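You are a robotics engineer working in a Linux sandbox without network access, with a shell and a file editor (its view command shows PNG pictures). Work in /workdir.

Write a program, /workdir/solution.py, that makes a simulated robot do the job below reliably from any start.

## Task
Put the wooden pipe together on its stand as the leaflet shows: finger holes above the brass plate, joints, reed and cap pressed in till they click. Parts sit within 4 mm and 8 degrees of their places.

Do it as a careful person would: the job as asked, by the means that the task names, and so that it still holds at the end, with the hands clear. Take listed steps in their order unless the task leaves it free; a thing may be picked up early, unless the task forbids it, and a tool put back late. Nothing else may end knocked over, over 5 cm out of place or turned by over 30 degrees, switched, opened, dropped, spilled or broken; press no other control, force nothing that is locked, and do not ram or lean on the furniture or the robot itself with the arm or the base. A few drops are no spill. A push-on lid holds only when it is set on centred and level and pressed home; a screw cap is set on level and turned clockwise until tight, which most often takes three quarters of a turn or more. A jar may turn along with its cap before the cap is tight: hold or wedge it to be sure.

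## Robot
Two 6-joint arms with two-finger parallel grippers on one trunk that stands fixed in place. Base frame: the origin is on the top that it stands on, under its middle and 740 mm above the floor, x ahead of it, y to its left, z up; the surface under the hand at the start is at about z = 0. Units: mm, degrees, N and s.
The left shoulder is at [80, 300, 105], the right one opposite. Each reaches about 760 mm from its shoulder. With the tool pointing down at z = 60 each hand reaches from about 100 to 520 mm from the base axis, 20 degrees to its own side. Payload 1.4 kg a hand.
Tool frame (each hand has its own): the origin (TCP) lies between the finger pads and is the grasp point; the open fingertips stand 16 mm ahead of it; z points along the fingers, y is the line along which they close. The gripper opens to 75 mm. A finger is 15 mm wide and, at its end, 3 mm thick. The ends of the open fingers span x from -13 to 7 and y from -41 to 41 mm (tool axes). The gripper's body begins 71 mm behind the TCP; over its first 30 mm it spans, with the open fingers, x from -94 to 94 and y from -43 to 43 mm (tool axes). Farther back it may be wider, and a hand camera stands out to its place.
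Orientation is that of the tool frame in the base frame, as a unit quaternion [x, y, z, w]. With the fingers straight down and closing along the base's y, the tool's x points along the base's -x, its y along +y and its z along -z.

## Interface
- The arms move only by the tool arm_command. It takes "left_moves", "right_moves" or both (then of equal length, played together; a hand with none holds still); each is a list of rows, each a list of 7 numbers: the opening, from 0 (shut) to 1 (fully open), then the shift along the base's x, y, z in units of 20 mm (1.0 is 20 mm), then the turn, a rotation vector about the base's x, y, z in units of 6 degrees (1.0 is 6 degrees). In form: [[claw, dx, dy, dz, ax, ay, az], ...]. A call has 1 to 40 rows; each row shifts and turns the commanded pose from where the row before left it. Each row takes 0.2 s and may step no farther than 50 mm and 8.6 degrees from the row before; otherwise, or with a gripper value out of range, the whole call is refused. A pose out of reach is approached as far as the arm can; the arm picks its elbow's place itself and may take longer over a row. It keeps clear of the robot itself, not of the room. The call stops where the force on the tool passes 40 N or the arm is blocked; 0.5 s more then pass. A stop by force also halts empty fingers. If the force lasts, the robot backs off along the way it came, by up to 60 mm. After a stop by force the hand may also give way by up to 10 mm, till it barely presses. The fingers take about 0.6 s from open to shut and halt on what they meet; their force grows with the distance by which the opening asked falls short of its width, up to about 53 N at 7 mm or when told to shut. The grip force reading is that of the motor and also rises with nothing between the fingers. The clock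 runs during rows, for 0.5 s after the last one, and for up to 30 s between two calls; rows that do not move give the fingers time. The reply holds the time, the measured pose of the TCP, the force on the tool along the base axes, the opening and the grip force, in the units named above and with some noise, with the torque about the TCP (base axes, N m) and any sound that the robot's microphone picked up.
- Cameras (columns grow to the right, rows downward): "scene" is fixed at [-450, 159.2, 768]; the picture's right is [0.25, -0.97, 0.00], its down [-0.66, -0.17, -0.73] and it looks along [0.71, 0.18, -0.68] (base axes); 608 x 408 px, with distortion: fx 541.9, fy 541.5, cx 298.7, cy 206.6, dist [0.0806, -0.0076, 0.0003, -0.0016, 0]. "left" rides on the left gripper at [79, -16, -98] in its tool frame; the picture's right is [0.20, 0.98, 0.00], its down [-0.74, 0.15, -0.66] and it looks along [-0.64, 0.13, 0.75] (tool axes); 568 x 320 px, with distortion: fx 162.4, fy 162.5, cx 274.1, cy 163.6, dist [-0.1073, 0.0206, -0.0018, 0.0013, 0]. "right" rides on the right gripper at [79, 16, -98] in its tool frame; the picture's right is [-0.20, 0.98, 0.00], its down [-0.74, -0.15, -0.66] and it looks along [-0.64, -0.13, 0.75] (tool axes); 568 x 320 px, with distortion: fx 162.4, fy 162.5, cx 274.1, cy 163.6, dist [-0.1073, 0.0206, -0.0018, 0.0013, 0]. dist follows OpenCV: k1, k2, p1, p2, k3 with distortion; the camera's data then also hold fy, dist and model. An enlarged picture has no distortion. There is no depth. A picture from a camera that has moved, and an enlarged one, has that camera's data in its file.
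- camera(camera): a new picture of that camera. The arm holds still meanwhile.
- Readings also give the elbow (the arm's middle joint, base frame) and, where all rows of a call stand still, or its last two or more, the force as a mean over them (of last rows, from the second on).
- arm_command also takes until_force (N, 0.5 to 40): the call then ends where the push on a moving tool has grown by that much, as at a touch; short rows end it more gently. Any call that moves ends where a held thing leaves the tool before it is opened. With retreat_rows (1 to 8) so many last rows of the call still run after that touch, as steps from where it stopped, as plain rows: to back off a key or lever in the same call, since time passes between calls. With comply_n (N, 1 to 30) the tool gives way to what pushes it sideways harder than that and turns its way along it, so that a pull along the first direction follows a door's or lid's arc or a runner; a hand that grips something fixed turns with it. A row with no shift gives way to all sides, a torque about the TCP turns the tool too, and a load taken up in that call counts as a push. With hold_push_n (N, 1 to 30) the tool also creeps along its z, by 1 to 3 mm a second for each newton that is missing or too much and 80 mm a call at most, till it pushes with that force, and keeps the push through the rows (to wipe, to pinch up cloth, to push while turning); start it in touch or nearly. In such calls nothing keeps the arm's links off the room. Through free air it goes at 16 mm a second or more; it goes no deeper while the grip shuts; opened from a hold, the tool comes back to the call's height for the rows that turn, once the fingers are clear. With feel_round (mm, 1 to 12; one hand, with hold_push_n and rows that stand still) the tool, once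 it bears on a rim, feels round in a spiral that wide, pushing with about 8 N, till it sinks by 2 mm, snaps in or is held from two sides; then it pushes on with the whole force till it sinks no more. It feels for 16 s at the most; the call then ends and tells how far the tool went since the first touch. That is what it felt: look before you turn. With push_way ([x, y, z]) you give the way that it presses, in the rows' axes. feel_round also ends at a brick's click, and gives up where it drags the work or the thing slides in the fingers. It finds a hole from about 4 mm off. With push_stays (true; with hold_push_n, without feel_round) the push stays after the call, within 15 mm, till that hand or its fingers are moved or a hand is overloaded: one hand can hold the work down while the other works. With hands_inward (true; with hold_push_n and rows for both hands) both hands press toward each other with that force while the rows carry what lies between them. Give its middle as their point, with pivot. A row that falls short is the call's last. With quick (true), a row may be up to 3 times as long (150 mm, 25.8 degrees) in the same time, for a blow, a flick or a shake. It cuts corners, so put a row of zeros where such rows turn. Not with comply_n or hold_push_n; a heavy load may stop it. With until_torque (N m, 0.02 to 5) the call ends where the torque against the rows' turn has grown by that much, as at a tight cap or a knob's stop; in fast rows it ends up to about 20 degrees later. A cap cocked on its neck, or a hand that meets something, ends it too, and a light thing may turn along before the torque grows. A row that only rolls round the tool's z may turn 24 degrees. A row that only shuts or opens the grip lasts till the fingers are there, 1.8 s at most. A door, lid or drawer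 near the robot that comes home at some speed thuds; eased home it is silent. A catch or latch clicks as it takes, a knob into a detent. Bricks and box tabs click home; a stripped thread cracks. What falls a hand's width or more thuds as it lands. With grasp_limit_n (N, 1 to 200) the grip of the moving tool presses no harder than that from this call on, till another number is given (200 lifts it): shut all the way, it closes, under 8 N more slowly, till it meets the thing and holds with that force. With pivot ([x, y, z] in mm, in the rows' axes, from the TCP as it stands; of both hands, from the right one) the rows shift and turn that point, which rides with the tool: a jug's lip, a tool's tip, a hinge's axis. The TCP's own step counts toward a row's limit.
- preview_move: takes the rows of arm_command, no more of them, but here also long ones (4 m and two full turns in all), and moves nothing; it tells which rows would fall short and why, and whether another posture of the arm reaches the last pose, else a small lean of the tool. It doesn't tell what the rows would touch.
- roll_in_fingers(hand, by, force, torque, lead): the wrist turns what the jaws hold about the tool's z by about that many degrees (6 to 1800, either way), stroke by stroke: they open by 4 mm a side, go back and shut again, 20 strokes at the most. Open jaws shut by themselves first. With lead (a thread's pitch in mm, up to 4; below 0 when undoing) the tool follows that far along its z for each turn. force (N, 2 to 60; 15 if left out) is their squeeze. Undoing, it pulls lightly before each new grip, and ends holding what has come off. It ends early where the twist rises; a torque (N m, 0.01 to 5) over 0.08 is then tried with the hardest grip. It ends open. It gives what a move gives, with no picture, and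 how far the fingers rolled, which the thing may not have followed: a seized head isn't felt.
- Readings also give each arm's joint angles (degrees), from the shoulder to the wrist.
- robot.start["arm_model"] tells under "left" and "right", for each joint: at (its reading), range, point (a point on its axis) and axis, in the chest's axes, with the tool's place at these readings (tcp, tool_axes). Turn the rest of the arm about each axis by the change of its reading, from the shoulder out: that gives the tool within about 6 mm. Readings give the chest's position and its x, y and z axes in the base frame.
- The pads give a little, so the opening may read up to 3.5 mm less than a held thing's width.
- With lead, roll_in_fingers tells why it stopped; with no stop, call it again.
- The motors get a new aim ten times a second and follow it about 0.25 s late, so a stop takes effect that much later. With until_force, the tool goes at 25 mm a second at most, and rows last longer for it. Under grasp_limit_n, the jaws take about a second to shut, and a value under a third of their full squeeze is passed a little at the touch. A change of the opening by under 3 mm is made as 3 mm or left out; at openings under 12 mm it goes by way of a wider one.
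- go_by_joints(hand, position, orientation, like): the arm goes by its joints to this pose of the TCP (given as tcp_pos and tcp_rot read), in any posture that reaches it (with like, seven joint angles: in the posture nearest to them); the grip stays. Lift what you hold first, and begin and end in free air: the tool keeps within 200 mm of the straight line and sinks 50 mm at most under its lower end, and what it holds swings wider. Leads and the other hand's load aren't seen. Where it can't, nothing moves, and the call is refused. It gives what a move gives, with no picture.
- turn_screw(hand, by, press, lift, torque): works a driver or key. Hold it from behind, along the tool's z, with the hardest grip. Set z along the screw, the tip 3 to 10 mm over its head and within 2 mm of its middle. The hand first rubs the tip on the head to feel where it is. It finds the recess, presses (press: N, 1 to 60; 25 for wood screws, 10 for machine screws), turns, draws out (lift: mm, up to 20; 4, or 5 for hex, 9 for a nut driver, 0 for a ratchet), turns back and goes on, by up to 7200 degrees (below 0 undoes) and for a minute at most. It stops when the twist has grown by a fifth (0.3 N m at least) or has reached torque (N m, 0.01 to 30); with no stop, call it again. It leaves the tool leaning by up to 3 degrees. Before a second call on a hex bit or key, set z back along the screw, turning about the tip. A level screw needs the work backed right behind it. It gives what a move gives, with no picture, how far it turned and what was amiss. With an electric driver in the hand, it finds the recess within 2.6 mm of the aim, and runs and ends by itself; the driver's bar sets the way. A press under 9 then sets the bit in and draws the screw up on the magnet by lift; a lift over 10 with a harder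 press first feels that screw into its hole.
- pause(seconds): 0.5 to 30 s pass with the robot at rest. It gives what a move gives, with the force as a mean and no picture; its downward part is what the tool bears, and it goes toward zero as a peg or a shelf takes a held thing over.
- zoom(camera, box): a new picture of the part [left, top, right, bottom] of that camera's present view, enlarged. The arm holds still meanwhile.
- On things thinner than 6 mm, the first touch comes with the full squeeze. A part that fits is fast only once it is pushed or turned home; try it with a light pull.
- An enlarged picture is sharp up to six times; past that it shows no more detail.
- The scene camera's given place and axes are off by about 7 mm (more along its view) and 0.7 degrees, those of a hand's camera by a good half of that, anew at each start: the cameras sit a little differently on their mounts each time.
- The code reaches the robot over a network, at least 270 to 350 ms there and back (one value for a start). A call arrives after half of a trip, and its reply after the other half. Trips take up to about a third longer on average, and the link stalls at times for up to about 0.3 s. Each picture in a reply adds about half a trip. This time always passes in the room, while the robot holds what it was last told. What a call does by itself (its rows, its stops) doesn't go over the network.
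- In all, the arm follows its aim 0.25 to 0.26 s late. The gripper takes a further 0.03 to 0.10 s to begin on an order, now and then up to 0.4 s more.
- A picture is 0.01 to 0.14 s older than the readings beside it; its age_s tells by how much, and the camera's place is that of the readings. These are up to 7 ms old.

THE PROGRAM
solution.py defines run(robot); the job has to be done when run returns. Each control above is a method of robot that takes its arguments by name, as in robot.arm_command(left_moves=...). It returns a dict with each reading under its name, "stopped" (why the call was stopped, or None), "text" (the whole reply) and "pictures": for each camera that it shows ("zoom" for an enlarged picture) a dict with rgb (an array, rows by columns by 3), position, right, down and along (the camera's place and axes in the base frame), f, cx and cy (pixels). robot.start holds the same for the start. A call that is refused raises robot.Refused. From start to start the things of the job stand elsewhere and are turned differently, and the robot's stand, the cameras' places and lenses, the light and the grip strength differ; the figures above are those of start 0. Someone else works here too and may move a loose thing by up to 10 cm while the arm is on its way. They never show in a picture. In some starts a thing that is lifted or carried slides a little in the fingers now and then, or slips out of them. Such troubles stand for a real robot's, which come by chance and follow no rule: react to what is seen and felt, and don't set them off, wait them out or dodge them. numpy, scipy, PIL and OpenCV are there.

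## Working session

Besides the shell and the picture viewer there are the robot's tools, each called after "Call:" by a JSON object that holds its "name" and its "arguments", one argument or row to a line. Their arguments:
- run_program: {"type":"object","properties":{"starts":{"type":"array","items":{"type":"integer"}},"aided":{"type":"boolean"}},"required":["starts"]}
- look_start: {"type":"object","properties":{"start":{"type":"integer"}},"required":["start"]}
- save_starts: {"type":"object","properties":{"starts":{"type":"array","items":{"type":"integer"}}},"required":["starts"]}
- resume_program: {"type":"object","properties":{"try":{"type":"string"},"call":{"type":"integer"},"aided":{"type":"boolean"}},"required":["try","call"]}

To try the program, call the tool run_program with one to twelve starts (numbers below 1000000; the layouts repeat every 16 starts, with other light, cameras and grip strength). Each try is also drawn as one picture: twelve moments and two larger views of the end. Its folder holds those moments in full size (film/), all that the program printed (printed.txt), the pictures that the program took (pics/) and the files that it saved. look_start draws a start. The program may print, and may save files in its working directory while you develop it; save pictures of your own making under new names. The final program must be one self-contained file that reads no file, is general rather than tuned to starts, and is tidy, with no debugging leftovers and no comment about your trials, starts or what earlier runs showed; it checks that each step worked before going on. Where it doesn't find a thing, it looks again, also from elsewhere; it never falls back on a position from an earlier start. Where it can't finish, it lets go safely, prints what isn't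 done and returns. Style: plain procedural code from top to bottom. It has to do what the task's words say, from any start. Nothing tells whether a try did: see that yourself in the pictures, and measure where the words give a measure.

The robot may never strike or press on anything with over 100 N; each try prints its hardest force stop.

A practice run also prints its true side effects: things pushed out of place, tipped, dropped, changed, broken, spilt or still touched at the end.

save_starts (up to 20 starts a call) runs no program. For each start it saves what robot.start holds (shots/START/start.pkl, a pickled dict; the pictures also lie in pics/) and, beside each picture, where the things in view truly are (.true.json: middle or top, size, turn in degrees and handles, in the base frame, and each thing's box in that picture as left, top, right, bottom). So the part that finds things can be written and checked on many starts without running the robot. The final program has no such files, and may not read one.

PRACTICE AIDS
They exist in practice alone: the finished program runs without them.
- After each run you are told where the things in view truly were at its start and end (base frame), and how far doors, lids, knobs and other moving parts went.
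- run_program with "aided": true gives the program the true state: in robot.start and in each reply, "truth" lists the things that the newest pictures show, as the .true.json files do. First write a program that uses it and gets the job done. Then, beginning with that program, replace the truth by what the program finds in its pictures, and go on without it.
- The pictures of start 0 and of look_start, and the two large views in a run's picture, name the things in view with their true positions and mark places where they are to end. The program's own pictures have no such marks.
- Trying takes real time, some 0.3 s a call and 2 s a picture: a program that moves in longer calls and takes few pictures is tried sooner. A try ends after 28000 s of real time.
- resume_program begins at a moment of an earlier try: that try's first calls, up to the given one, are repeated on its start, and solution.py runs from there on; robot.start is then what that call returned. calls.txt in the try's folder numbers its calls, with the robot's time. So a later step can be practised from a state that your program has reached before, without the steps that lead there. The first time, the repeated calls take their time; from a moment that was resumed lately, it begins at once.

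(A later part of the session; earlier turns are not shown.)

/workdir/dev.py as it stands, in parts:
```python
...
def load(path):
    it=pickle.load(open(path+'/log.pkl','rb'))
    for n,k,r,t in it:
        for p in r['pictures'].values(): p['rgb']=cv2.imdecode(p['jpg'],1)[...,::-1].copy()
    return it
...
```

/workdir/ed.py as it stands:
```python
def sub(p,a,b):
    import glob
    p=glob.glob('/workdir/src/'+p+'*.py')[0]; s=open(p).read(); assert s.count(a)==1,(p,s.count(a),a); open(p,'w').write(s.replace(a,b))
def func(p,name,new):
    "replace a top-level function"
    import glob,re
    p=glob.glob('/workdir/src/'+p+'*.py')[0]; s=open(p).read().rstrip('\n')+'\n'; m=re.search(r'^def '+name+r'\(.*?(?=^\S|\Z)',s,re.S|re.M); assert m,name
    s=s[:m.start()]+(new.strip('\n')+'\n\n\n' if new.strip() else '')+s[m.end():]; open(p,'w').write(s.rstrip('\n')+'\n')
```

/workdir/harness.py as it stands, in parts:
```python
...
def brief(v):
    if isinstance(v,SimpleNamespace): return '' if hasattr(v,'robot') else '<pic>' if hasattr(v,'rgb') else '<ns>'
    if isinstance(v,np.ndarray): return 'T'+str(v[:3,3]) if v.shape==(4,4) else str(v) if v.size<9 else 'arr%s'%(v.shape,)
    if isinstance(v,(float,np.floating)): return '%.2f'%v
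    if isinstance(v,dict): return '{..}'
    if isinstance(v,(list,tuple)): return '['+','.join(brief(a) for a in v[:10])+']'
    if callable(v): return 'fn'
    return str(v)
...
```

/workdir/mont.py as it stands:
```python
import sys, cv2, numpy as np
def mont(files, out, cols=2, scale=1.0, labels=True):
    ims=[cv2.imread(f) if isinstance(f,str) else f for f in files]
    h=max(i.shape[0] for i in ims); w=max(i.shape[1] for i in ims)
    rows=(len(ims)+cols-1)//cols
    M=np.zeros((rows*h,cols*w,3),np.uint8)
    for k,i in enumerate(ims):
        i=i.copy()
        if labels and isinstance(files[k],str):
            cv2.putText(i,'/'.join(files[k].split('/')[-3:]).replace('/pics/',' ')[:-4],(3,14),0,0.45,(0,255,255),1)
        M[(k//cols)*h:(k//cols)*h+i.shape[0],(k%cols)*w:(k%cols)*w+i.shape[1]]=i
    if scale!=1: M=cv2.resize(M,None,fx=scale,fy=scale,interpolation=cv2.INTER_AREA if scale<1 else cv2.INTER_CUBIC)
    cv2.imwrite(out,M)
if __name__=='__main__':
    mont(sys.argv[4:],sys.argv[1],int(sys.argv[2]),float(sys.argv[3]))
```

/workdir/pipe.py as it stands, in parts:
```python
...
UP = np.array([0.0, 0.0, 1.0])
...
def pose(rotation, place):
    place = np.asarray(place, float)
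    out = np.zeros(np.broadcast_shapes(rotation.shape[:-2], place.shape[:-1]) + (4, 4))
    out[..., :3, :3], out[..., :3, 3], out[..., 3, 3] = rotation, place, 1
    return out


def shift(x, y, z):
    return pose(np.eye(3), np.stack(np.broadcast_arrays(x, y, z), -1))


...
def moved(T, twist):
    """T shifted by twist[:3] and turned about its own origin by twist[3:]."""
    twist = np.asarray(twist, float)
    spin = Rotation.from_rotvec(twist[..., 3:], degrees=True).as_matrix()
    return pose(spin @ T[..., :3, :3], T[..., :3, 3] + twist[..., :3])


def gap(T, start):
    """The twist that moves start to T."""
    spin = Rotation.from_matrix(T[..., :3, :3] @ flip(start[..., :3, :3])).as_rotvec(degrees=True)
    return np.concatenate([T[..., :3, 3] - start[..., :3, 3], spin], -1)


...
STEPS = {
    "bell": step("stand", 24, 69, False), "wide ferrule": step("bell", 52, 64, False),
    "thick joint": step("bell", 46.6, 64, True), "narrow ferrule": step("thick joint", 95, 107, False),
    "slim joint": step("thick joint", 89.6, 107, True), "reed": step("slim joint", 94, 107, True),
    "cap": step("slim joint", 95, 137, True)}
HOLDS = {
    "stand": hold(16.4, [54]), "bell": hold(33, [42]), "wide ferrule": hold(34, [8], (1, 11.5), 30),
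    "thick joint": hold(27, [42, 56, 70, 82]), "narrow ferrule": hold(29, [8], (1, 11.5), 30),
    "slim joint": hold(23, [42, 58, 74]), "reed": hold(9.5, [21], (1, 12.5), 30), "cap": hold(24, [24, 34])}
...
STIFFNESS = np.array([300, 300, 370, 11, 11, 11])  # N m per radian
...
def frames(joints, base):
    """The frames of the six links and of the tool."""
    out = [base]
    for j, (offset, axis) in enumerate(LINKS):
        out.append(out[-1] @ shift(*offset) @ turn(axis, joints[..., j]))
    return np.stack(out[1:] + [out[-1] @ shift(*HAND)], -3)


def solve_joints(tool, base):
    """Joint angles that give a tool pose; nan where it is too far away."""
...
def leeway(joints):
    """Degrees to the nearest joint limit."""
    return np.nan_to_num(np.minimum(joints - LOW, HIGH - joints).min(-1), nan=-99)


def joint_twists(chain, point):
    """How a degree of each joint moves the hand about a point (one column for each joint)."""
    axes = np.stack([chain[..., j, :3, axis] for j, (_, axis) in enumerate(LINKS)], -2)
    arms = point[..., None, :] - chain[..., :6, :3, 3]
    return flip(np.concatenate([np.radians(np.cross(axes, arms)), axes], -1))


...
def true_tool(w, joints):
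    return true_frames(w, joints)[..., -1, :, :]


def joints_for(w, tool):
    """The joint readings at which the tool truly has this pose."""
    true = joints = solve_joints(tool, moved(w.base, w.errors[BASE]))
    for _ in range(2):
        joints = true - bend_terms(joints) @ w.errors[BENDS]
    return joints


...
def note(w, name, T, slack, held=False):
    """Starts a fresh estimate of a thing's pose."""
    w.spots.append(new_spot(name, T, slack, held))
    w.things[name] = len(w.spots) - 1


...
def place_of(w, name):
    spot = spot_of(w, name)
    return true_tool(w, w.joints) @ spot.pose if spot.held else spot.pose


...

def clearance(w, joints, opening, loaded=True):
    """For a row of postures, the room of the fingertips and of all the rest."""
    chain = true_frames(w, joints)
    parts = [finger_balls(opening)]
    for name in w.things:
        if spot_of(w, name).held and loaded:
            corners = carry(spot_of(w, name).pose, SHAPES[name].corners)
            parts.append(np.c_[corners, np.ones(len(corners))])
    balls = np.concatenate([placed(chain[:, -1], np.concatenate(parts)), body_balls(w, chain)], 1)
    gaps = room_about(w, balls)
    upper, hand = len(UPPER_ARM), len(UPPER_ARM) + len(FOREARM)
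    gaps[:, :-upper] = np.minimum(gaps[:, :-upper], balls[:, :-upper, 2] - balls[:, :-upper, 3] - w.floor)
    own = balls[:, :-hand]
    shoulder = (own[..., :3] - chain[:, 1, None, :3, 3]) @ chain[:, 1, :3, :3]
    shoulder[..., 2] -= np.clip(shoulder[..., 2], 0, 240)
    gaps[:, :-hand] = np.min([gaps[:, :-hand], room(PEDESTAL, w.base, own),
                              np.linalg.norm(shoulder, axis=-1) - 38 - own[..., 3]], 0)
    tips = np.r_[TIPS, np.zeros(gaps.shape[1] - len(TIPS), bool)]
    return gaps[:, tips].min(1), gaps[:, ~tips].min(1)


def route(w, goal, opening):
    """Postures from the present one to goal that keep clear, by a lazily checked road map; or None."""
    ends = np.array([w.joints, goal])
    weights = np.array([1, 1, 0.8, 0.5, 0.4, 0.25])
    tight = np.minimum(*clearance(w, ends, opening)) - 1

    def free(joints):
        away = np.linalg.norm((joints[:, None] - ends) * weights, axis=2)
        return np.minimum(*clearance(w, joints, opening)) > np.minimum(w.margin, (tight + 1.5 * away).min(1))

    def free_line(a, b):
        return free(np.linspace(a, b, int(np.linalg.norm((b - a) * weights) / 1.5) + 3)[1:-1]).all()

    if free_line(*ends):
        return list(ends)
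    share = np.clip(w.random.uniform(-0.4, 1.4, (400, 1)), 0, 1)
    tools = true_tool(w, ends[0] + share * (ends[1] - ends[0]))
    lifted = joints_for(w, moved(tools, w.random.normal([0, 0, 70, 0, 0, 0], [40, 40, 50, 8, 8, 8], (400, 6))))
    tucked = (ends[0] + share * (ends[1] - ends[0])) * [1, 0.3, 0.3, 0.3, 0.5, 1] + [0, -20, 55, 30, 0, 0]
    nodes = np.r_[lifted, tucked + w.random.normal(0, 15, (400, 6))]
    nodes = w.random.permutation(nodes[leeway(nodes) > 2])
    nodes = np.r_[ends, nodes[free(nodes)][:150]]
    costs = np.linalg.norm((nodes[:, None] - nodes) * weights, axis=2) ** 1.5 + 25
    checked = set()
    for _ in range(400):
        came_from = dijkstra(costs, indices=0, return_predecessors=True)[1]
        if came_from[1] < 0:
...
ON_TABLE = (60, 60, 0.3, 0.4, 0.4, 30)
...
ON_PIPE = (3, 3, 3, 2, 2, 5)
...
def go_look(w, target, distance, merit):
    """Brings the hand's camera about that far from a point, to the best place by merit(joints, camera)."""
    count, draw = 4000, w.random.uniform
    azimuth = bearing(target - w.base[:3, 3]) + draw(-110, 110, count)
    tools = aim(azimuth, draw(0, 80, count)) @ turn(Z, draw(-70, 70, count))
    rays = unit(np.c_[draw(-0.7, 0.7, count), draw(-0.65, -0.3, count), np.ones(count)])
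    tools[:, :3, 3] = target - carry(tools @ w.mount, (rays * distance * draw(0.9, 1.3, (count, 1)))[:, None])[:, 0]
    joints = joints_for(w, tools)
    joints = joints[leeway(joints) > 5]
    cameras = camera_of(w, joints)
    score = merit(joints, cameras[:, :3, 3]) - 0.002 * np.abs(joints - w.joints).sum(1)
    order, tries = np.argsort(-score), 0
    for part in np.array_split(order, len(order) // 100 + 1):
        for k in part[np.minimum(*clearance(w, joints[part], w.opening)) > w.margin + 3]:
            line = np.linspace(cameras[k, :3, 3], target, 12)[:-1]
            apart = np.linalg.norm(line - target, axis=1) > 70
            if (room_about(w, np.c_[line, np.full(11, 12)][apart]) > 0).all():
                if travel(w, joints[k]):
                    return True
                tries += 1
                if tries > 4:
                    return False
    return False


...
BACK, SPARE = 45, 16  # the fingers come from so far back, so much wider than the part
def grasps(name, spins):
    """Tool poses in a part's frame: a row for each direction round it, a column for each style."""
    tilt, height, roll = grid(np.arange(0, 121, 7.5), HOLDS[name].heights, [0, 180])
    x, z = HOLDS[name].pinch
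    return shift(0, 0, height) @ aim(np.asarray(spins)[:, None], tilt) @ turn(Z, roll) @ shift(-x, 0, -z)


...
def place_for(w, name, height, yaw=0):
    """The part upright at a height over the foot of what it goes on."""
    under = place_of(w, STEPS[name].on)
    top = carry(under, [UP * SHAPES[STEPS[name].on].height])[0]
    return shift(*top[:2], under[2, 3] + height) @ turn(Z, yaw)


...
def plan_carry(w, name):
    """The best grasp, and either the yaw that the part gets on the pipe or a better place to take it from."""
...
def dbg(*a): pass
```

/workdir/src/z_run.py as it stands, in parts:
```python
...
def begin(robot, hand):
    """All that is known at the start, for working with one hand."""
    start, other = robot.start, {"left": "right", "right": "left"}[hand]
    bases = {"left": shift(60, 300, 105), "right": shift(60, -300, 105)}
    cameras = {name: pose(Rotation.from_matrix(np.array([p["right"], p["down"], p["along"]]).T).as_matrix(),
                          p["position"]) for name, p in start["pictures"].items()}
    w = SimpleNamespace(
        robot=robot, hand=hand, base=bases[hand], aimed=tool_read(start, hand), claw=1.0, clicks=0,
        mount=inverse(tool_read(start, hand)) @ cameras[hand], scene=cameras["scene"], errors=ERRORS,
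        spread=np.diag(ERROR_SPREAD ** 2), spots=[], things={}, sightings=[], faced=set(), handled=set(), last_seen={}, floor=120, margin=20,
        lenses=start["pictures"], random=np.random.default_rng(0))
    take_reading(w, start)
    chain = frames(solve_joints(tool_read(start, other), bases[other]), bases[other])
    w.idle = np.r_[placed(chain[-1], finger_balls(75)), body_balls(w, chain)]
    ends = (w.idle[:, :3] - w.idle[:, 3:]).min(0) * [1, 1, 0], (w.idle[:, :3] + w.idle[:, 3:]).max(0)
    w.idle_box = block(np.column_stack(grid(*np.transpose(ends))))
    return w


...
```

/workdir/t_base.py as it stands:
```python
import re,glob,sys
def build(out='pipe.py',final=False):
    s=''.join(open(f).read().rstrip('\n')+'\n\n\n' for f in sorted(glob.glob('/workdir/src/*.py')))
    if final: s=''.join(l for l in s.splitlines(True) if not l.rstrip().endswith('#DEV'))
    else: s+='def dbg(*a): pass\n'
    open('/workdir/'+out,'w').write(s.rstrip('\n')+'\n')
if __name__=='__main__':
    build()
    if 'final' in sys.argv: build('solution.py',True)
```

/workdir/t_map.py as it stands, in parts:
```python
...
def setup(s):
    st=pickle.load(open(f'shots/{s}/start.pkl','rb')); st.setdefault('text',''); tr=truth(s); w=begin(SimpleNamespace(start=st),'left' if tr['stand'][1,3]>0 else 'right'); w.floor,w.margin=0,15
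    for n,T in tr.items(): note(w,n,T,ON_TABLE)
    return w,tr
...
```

View /workdir/tmp/m.png

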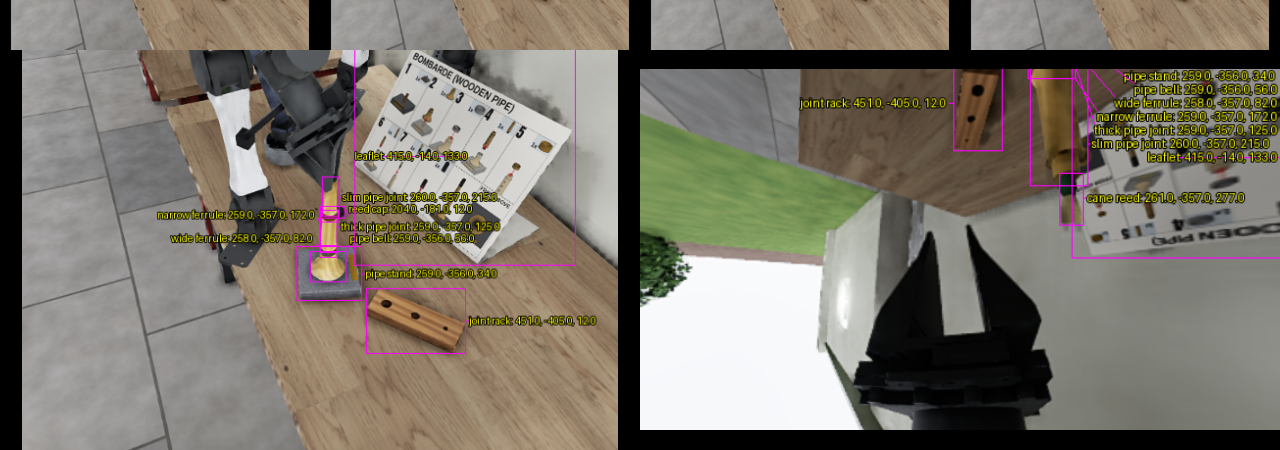

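```bash
cd /workdir; cat > t_x.py <<'E'
from t_util import *
import harness
P.dbg=lambda *a: print(*[harness.brief(v) for v in a])
w=pickle.load(open('runs/009_start4/w_383.pkl','rb')); n='slim joint'
pl=plan_carry(w,n); T=place_of(w,n); print(T[:3,3],w.base[:3,3],place_of(w,'rack')[:3,3])
goal=joints_for(w,T@pl.grip@shift(0,0,-45)); print(goal,w.joints,clearance(w,np.array([goal,w.joints]),39))
tool=true_tool(w,goal)
for d in (0,10,20,40,60):
    print(d,[np.array(clearance(w,joints_for(w,t[None]),39)).ravel() for t in (tool@shift(0,0,-d),shift(0,0,d)@tool)])
for k in range(4): p=route(w,goal,39); print(p and len(p))
E
OMP_NUM_THREADS=1 python3 t_x.py; sed -n '/^ 389.*take/,+4p' runs/009_start4/trace.txt | cut -c1-200
```

```text
plan slim joint -3.06 pick -1.54 put -1.53 spin 110 az 40 tilt 30.00 roll 0 h 42 feasible 499 195
[ 161.3  198.2    7.0] [  60.0  300.0  105.0] [ 161.3  198.2    0.1]
[-76.1 -46.9 139.4  73.2 -25.2 -59.0] [ 13.3  -7.4  98.3  64.7 -24.1 -11.6] (array([ 11.6,  30.0]), array([  8.7,  51.0]))
0 [array([ 11.6,   8.7]), array([ 11.6,   8.7])]
10 [array([ 14.8,  10.2]), array([ 11.8,  14.3])]
20 [array([ 18.6,   6.1]), array([ 12.0,  14.3])]
40 [array([ 27.3,   9.3]), array([ 17.5,  24.8])]
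60 [array([ 24.1,  17.1]), array([ 25.3,  33.1])]
None
None
None
None
 389  577.7     take(slim joint,T[ 1.4 -4.0 45.3])
 390  580.4       travel([-76.1 -46.9 139.4  73.2 -25.2 -58.9]) -> False
 390  580.4      -> False
 390  580.4   on pipe slim joint [-105.1 -253.8 -153.9] tilt 0.10
 390  580.4   on pipe slim joint [-105.1 -253.8 -153.9] tilt 0.10
```

```bash
cd /workdir; grep -B8 -A3 "^ 944.*heard" runs/009_start3/trace.txt | cut -c1-140; grep -l "372  560.1.*heard" runs/009*/trace.txt;  grep -B7 -A1 "heard" runs/009_start4/trace.txt runs/009_start7/trace.txt -h | cut -c1-140;  grep -h "bear" runs/009_start3/trace.txt | awk '$1>700 && $1<935' | cut -c1-140 | head -20
```

```text
 937 1481.4       gripped 8.00 [-0.3 -0.1 -0.3  0.3  0.1  0.1]
 937 1481.4      -> True
 938 1482.8     bear 2.50 [-0.2  0.6 -0.7 -0.4  0.1  0.2] F [-0.4 -0.5  1.4] w 8.00 2 True
 939 1484.4     bear 5.00 [-0.5 -0.0 -1.4 -0.2 -0.1  0.0] F [0.8 1.8 8.0] w 8.00 2 True
 940 1485.9     bear 7.50 [-0.6  0.4 -1.9 -0.1  0.5  0.1] F [-1.7  0.2  8.2] w 8.00 2 True
 941 1487.4     bear 10.00 [-0.7  0.4 -3.4 -0.2  0.4  0.3] F [-0.2 -0.4 13.2] w 8.00 2 True
 942 1488.9     bear 12.50 [-0.1 -0.0 -4.2  0.0  0.2  0.3] F [-1.6 -2.2 13.2] w 8.00 2 True
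 943 1490.4     bear 15.00 [-0.2 -0.9 -5.6 -0.1  0.2 -0.4] F [-1.3  1.5 15.6] w 8.00 2 True
 944 1491.9     TEXT heard: snap
 944 1491.9     bear 17.50 [-1.1 -0.8 -8.2 -0.2  0.3 -0.2] F [-1.2  0.8 20.2] w 8.00 3 True
 945 1496.0     eased [ 3.4 -1.3 -2.1 -0.4 -1.0 -0.1] F [-0.9 -0.9  1.5]
 945 1496.0     leave_on_pipe(reed)
runs/009_start7/trace.txt
 315  479.3      -> True
 316  480.6     bear 2.50 [-0.0 -1.0 -0.1 -0.0  0.1 -0.1] F [0.2 0.0 0.1] w 26.60 0 True
 317  481.8     bear 5.00 [-0.4 -0.8 -0.2 -0.2  0.5 -0.0] F [-0.8  0.0  2.3] w 26.60 0 True
 318  483.1     bear 7.50 [-1.1 -0.4 -0.7 -0.1  0.3  0.1] F [ 1.2 -0.1  6.3] w 26.60 0 True
 319  484.3     bear 10.00 [-0.8 -1.4 -1.4 -0.1  0.5 -0.0] F [0.3 1.7 9.0] w 26.60 0 True
 320  485.6     bear 12.50 [-2.0 -0.7 -2.9 -0.5  0.4 -0.0] F [-0.8 -0.6  9.0] w 26.60 0 True
 321  486.9     bear 15.00 [-1.5 -1.6 -4.8 -0.5  0.9 -0.1] F [-0.4  0.9 11.1] w 26.60 0 True
 322  488.1     TEXT heard: snap
 322  488.1     bear 17.50 [-2.0 -2.3 -7.8 -0.7  0.9 -0.1] F [-0.5  0.4 12.3] w 26.60 1 True
--
 366  552.4       gripped 26.50 [ 0.4  0.2 -0.1 -0.1 -0.1 -0.1]
 366  552.4      -> True
 367  553.9     bear 2.50 [-0.3 -0.5 -0.3  0.3  0.0  0.1] F [1.0 0.0 6.0] w 26.50 0 True
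 368  555.1     bear 5.00 [-0.2 -0.2 -0.9 -0.1  0.4  0.1] F [-1.6 -0.6  4.3] w 26.50 0 True
 369  556.3     bear 7.50 [-0.5 -0.6 -3.2 -0.1  0.4  0.1] F [1.5 0.3 2.1] w 26.50 0 True
 370  557.6     bear 10.00 [-0.6 -0.1 -5.9 -0.2  0.5 -0.0] F [-0.5 -0.4  6.8] w 26.50 0 True
 371  558.9     bear 12.50 [-1.0 -0.4 -7.6 -0.1  0.3 -0.1] F [-0.6  0.0 10.3] w 26.50 0 True
 372  560.1     TEXT heard: snap
 372  560.1     bear 15.00 [ -1.4  -1.6 -10.9  -0.1   0.4  -0.2] F [ 0.4  2.0 11.3] w 26.50 1 True
 836 1308.6     bear 2.50 [-0.2 -0.0 -0.6  0.3  0.2  0.2] F [-1.0 -0.6  4.1] w 8.00 2 True
 837 1310.0     bear 5.00 [-0.2 -0.9 -1.2 -0.0 -0.2 -0.2] F [1.2 0.6 7.0] w 8.00 2 True
 838 1311.6     bear 7.50 [-0.1 -1.2 -1.8  0.3  0.4 -0.2] F [0.3 1.2 7.2] w 8.00 2 True
 839 1313.2     bear 10.00 [ 0.0 -0.9 -3.9  0.5  0.2 -0.4] F [ 0.6  0.1 11.9] w 8.00 2 True
 840 1314.7     bear 12.50 [-0.1 -0.9 -5.0  0.2 -0.0 -0.0] F [ 0.0  2.5 14.8] w 8.00 2 True
 841 1316.2     bear 15.00 [-0.8 -0.7 -7.4  0.3  0.5 -0.4] F [-0.1  0.8 17.1] w 8.00 2 True
 906 1425.6     bear 2.50 [-0.8 -0.2 -0.8 -0.1 -0.1 -0.2] F [0.0 0.3 4.5] w 8.00 2 True
 907 1427.2     bear 5.00 [-0.5 -0.6 -1.5 -0.1  0.4  0.1] F [-0.2  1.3  6.6] w 8.00 2 True
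 908 1428.8     bear 7.50 [-1.2 -0.4 -2.1 -0.1  0.0 -0.2] F [0.2 1.5 9.8] w 8.00 2 True
 909 1430.2     bear 10.00 [-1.4 -0.7 -3.7 -0.1  0.3 -0.2] F [-0.3  1.0 11.7] w 8.00 2 True
 910 1431.7     bear 12.50 [-0.1  0.2 -4.5 -0.3  0.2  0.1] F [-2.3 -1.8 13.6] w 8.00 2 True
 911 1433.2     bear 15.00 [-0.8  1.5 -7.0 -0.2  0.6  0.1] F [-0.2 -0.6 15.0] w 8.00 2 True
```

```bash
cd /workdir; cat > src/i_moves.py <<'E'
# ---------------------------------------------------------------- moving

MOST_LEAD = np.array([9, 9, 9, 2.5, 2.5, 2.5])  # how far the aim may lie off to make up for friction


def tool_read(reply, hand):
    return pose(Rotation.from_quat(reply[hand + "_tcp_rot"]).as_matrix(), reply[hand + "_tcp_pos"])


def take_reading(w, reply):
    w.read = tool_read(reply, w.hand)
    w.joints = solve_joints(w.read, w.base)
    w.opening, w.force = reply[w.hand + "_width"], np.array(reply[w.hand + "_ft_force"])
    if any(sound in reply["text"].partition("heard")[2] for sound in ("snap", "click")):
        w.clicked.add(w.part)
    for line in reply["text"].split("\n"):  #DEV
        if line and not line.startswith(("left", "right", "chest", "t:", "stops so")): dbg('TEXT', line[:200])  #DEV


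def as_read(w, joints):
    return frames(joints, w.base)[..., -1, :, :]


def lag(w):
    return np.clip(gap(w.aimed, w.read), -MOST_LEAD, MOST_LEAD)


def rows_for(w, aims, stride):
    """Rows that lead the commanded pose through these poses."""
    rows = []
    for before, after in zip([w.aimed, *aims], aims):
        step = gap(after, before)
        count = int(max(np.linalg.norm(step[:3]) / stride, np.linalg.norm(step[3:]) / 8)) + 1
        rows += [[w.claw, *(step[:3] / 20 / count).tolist(), *(step[3:] / 6 / count).tolist()]] * count
    return rows


def command(w, postures, stride=45, lead=np.zeros(6), **options):
    """Moves through joint postures; false if the arm was stopped or fell short."""
    aims = moved(as_read(w, np.array(postures)), lead)
    rows, w.aimed = rows_for(w, aims, stride), aims[-1]
    for first in range(0, len(rows), 40):
        reply = w.robot.arm_command(**{w.hand + "_moves": rows[first:first + 40]}, **options)
        take_reading(w, reply)
        if reply["stopped"] or "out of reach" in reply["text"]:
            w.aimed = w.read
            return False
    return True


def set_fingers(w, opening, **options):
    w.claw = float(np.clip(opening / 75, 0, 1))
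    command(w, [w.joints] * 2, lead=gap(w.aimed, as_read(w, w.joints)), **options)


def travel(w, goal):
    """Goes to a posture by a clear way; false if there is none or the arm does not get there."""
    for margin in w.margin * np.array([1, 0.7, 0.4]):
        path = route(w, goal, margin)
        if path is None:
            continue
        postures = []
        for a, b in zip(path, path[1:]):
            tools = as_read(w, np.linspace(a, b, 9))
            steps = gap(tools[1:], tools[:-1]).reshape(8, 2, 3)
            count = int(np.linalg.norm(steps, axis=2).max(0) @ [8 / 40, 8 / 14] * (w.margin / margin) ** 0.5) + 2
            share = np.linspace(0, 1, count + 1)[1:, None]
            postures += list(a + (b - a) * (share + share * share * (3 - 2 * share)) / 2)
        rows = rows_for(w, as_read(w, np.array(postures)), 45)
        if "fall short" not in w.robot.preview_move(**{w.hand + "_moves": rows[:40]})["text"]:
            if not command(w, postures):
                break
            if wrist_radius(np.array(path)).min() < 80:  # the hand creeps on after passing near the arm's axis
                take_reading(w, w.robot.pause(seconds=2))
            return True
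    w.refused.append(goal)
    return False


def straight(w, tool, stride=8, **options):
    """Moves the tool straight to a true pose."""
    start = true_tool(w, w.joints)
    step = gap(tool, start)
    count = int(max(np.linalg.norm(step[:3]) / stride, np.linalg.norm(step[3:]) / 4)) + 1
    postures = joints_for(w, moved(start, np.linspace(0, 1, count + 1)[1:, None] * step))
    return leeway(postures).min() > -1 and command(w, postures, lead=0.8 * lag(w), **options)


def home_in(w, tool, tolerance=0.7, tries=4):
    """Takes out what friction leaves between the tool and its goal."""
    goal = joints_for(w, tool)
    wish = as_read(w, goal)
    for _ in range(tries):
        if np.linalg.norm(gap(wish, w.read)[:3]) < tolerance:
            break
        command(w, [goal], lead=np.clip(gap(w.aimed, wish) + 0.7 * gap(wish, w.read), -MOST_LEAD, MOST_LEAD))


def reach(w, tool, stride=8, tolerance=0.7):
    """Goes straight and exactly to a tool pose."""
    done = straight(w, tool, stride)
    if done:
        home_in(w, tool, tolerance)
    return done


def deflection(w, joints, force):
    """How far each joint's aim has to lie off for the tool to push with this force."""
    chain = frames(joints, w.base)
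    torques = np.degrees(force @ joint_twists(chain, chain[..., -1, :3, 3])[..., :3, :]) / 1000
    return np.degrees(torques / STIFFNESS)
E
cat > t_e.py <<'E'
from ed import *
sub('c_','def joint_twists','''def wrist_radius(joints):
    """The wrist's distance from the arm's upright axis. Near that axis the readings are poor."""
    return np.linalg.norm(frames(joints, np.eye(4))[..., 4, :2, 3], axis=-1)


def joint_twists''')
sub('h_','return gaps[:, tips].min(1), gaps[:, ~tips].min(1)','return gaps[:, tips].min(1), np.minimum(gaps[:, ~tips].min(1), wrist_radius(joints) / 3 - 8)')
sub('h_','def clearance(w, joints, opening, loaded=True):','def clearance(w, joints, opening):')
sub('h_','.held and loaded:','.held:')
sub('h_','def route(w, goal, opening):','def route(w, goal, margin):')
sub('h_','clearance(w, ends, opening)','clearance(w, ends, w.opening)')
sub('h_','clearance(w, joints, opening)) > np.minimum(w.margin, (tight + 1.5 * away).min(1))','clearance(w, joints, w.opening)) > np.minimum(margin, (tight + margin / 10 * away).min(1))')
sub('h_','''    lifted = joints_for(w, moved(tools, w.random.normal([0, 0, 70, 0, 0, 0], [40, 40, 50, 8, 8, 8], (400, 6))))
''','''    lifts = w.random.normal([0, 0, 90, 0, 0, 0], [50, 50, 60, 10, 10, 10], (400, 6)) * w.random.uniform(0.3, 1.2, (400, 1))
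    lifted = joints_for(w, moved(tools, lifts))
''')
sub('j_','joints = joints[leeway(joints) > 5]','joints = joints[(leeway(joints) > 5) & (wrist_radius(joints) > 85)]')
func('l_','reach','')
func('l_','ease','''
def ease(w, name, T, grips, rise):
    """How well the hand can come, take a part at T and rise, for each grasp; -inf where it can't."""
    trial = SimpleNamespace(**{**vars(w), "things": dict(w.things), "spots": list(w.spots)})
    note(trial, name, T, ON_PIPE)
    tools = T @ grips
    joints = joints_for(w, np.array([tools, tools @ shift(0, 0, -BACK), shift(0, 0, rise) @ tools]))
    play = leeway(joints).min(0)
    reached, out = play > 3, np.full(play.shape, -np.inf)
    if reached.any():
        joints = joints[:, reached]
        gaps = clearance(trial, joints.reshape(-1, 6), HOLDS[name].width + SPARE)
        tips, rest = np.reshape(gaps, (2, 3, -1)).min(1)
        cost = 2 * np.exp(-play[reached] / 10) + np.exp(-tips / 2) + 3 * np.exp(-rest / 6) + np.abs(joints[0, :, 4]) / 150
        for posture in w.refused:
            cost += 2 * np.exp(-np.linalg.norm(joints[1:] - posture, axis=2).min(0) / 25)
        out[reached] = np.where((tips > -0.5) & (rest > 3), -cost, -np.inf)
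    return out


def blade_cost(name, grips):
    """Fingers that come steeply down on the reed have to close across its flat side."""
    askew = 1 - np.abs(grips[..., 1, 1])
    return (name == "reed") * 0.3 * askew + np.where((name == "reed") & (grips[..., 2, 0] < 0.7) & (askew > 0.25), np.inf, 0)
''')
E
python3 t_e.py; sed -i 's/aimed=tool_read(start, hand), claw=1.0, clicks=0,/aimed=tool_read(start, hand), claw=1.0, clicked=set(), part=None, refused=[],/' src/z_run.py; python3 t_base.py; cat > t_r.py <<'E'
from t_map import *
w,tr=setup(3)
for n in list(w.things): del w.things[n]
az=np.arange(-150,151,10)
for r in (170,190,210,220,230,250,280,320,380,440,480):
    note(w,'stand',shift(60+r,-300,0),ON_TABLE); o='%d'%r
    for n in STEPS: w.things.pop(n,0)
    for n,rule in STEPS.items():
        T=place_for(w,n,rule.seat); g=grasps(n,az); tilt=np.degrees(np.arccos(-g[...,2,2]))
        e=ease(w,n,T,g,rule.entry-rule.seat+20); note(w,n,T,ON_PIPE)
        if not rule.clicks: continue
        J=joints_for(w,T@g); ok=np.isfinite(e)&((tilt>44)|(n!='cap')); F=np.zeros(e.shape)
        for f in range(4,41,4): F[ok&(leeway(J+deflection(w,J,-f*UP))>0)]=f
        k=np.unravel_index(np.where(ok,e+np.minimum(F,32)/10,-np.inf).argmax(),e.shape)
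        o+=' | %s n%3d e%.1f t%2.0f az%3d rw%3.0f F%2d'%(n[:4],ok.sum(),e[k],tilt[k],az[k[0]],wrist_radius(J[k]),F[k])
    print(o)
E
OMP_NUM_THREADS=1 python3 t_r.py 2>&1 | tail -12
```

```text
170 | thic n151 e-0.9 t38 az  0 rw102 F40 | slim n 21 e-1.4 t45 az  0 rw 82 F32 | reed n  0 e-inf t 0 az-150 rw136 F 0 | cap n  0 e-inf t 0 az-150 rw138 F 0
190 | thic n240 e-0.8 t38 az  0 rw122 F40 | slim n 51 e-1.1 t52 az  0 rw 83 F36 | reed n  4 e-1.7 t52 az  0 rw 80 F24 | cap n 10 e-1.4 t52 az  0 rw 84 F24
210 | thic n431 e-0.6 t52 az-10 rw106 F40 | slim n 94 e-0.8 t52 az  0 rw103 F36 | reed n 11 e-1.2 t60 az-10 rw 87 F32 | cap n 26 e-1.0 t60 az-10 rw 91 F32
220 | thic n518 e-0.6 t45 az  0 rw131 F40 | slim n120 e-0.6 t60 az  0 rw 96 F40 | reed n 21 e-0.8 t60 az  0 rw 92 F32 | cap n 44 e-0.7 t60 az  0 rw 97 F32
230 | thic n572 e-0.5 t52 az  0 rw122 F40 | slim n148 e-0.5 t60 az  0 rw106 F40 | reed n 25 e-0.6 t60 az  0 rw102 F36 | cap n 59 e-0.5 t60 az  0 rw107 F32
250 | thic n705 e-0.5 t52 az  0 rw142 F40 | slim n201 e-0.5 t68 az  0 rw111 F40 | reed n 44 e-0.4 t60 az  0 rw121 F36 | cap n104 e-0.4 t68 az  0 rw112 F40
280 | thic n750 e-0.4 t60 az  0 rw155 F40 | slim n259 e-0.4 t68 az  0 rw141 F40 | reed n 63 e-0.3 t68 az  0 rw135 F40 | cap n140 e-0.3 t75 az  0 rw129 F40
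320 | thic n756 e-0.4 t60 az  0 rw195 F40 | slim n331 e-0.4 t83 az  0 rw158 F40 | reed n 83 e-0.3 t68 az  0 rw175 F40 | cap n158 e-0.3 t83 az  0 rw158 F40
380 | thic n716 e-0.4 t60 az  0 rw254 F40 | slim n362 e-0.3 t83 az  0 rw218 F40 | reed n 96 e-0.3 t90 az  0 rw203 F40 | cap n174 e-0.2 t90 az  0 rw211 F40
440 | thic n618 e-0.3 t68 az  0 rw299 F40 | slim n346 e-0.3 t83 az  0 rw277 F40 | reed n 93 e-0.3 t90 az  0 rw263 F40 | cap n176 e-0.2 t90 az  0 rw270 F40
480 | thic n539 e-0.3 t75 az  0 rw326 F40 | slim n321 e-0.3 t90 az  0 rw310 F40 | reed n 87 e-0.2 t90 az  0 rw303 F40 | cap n159 e-0.2 t90 az  0 rw310 F40
```

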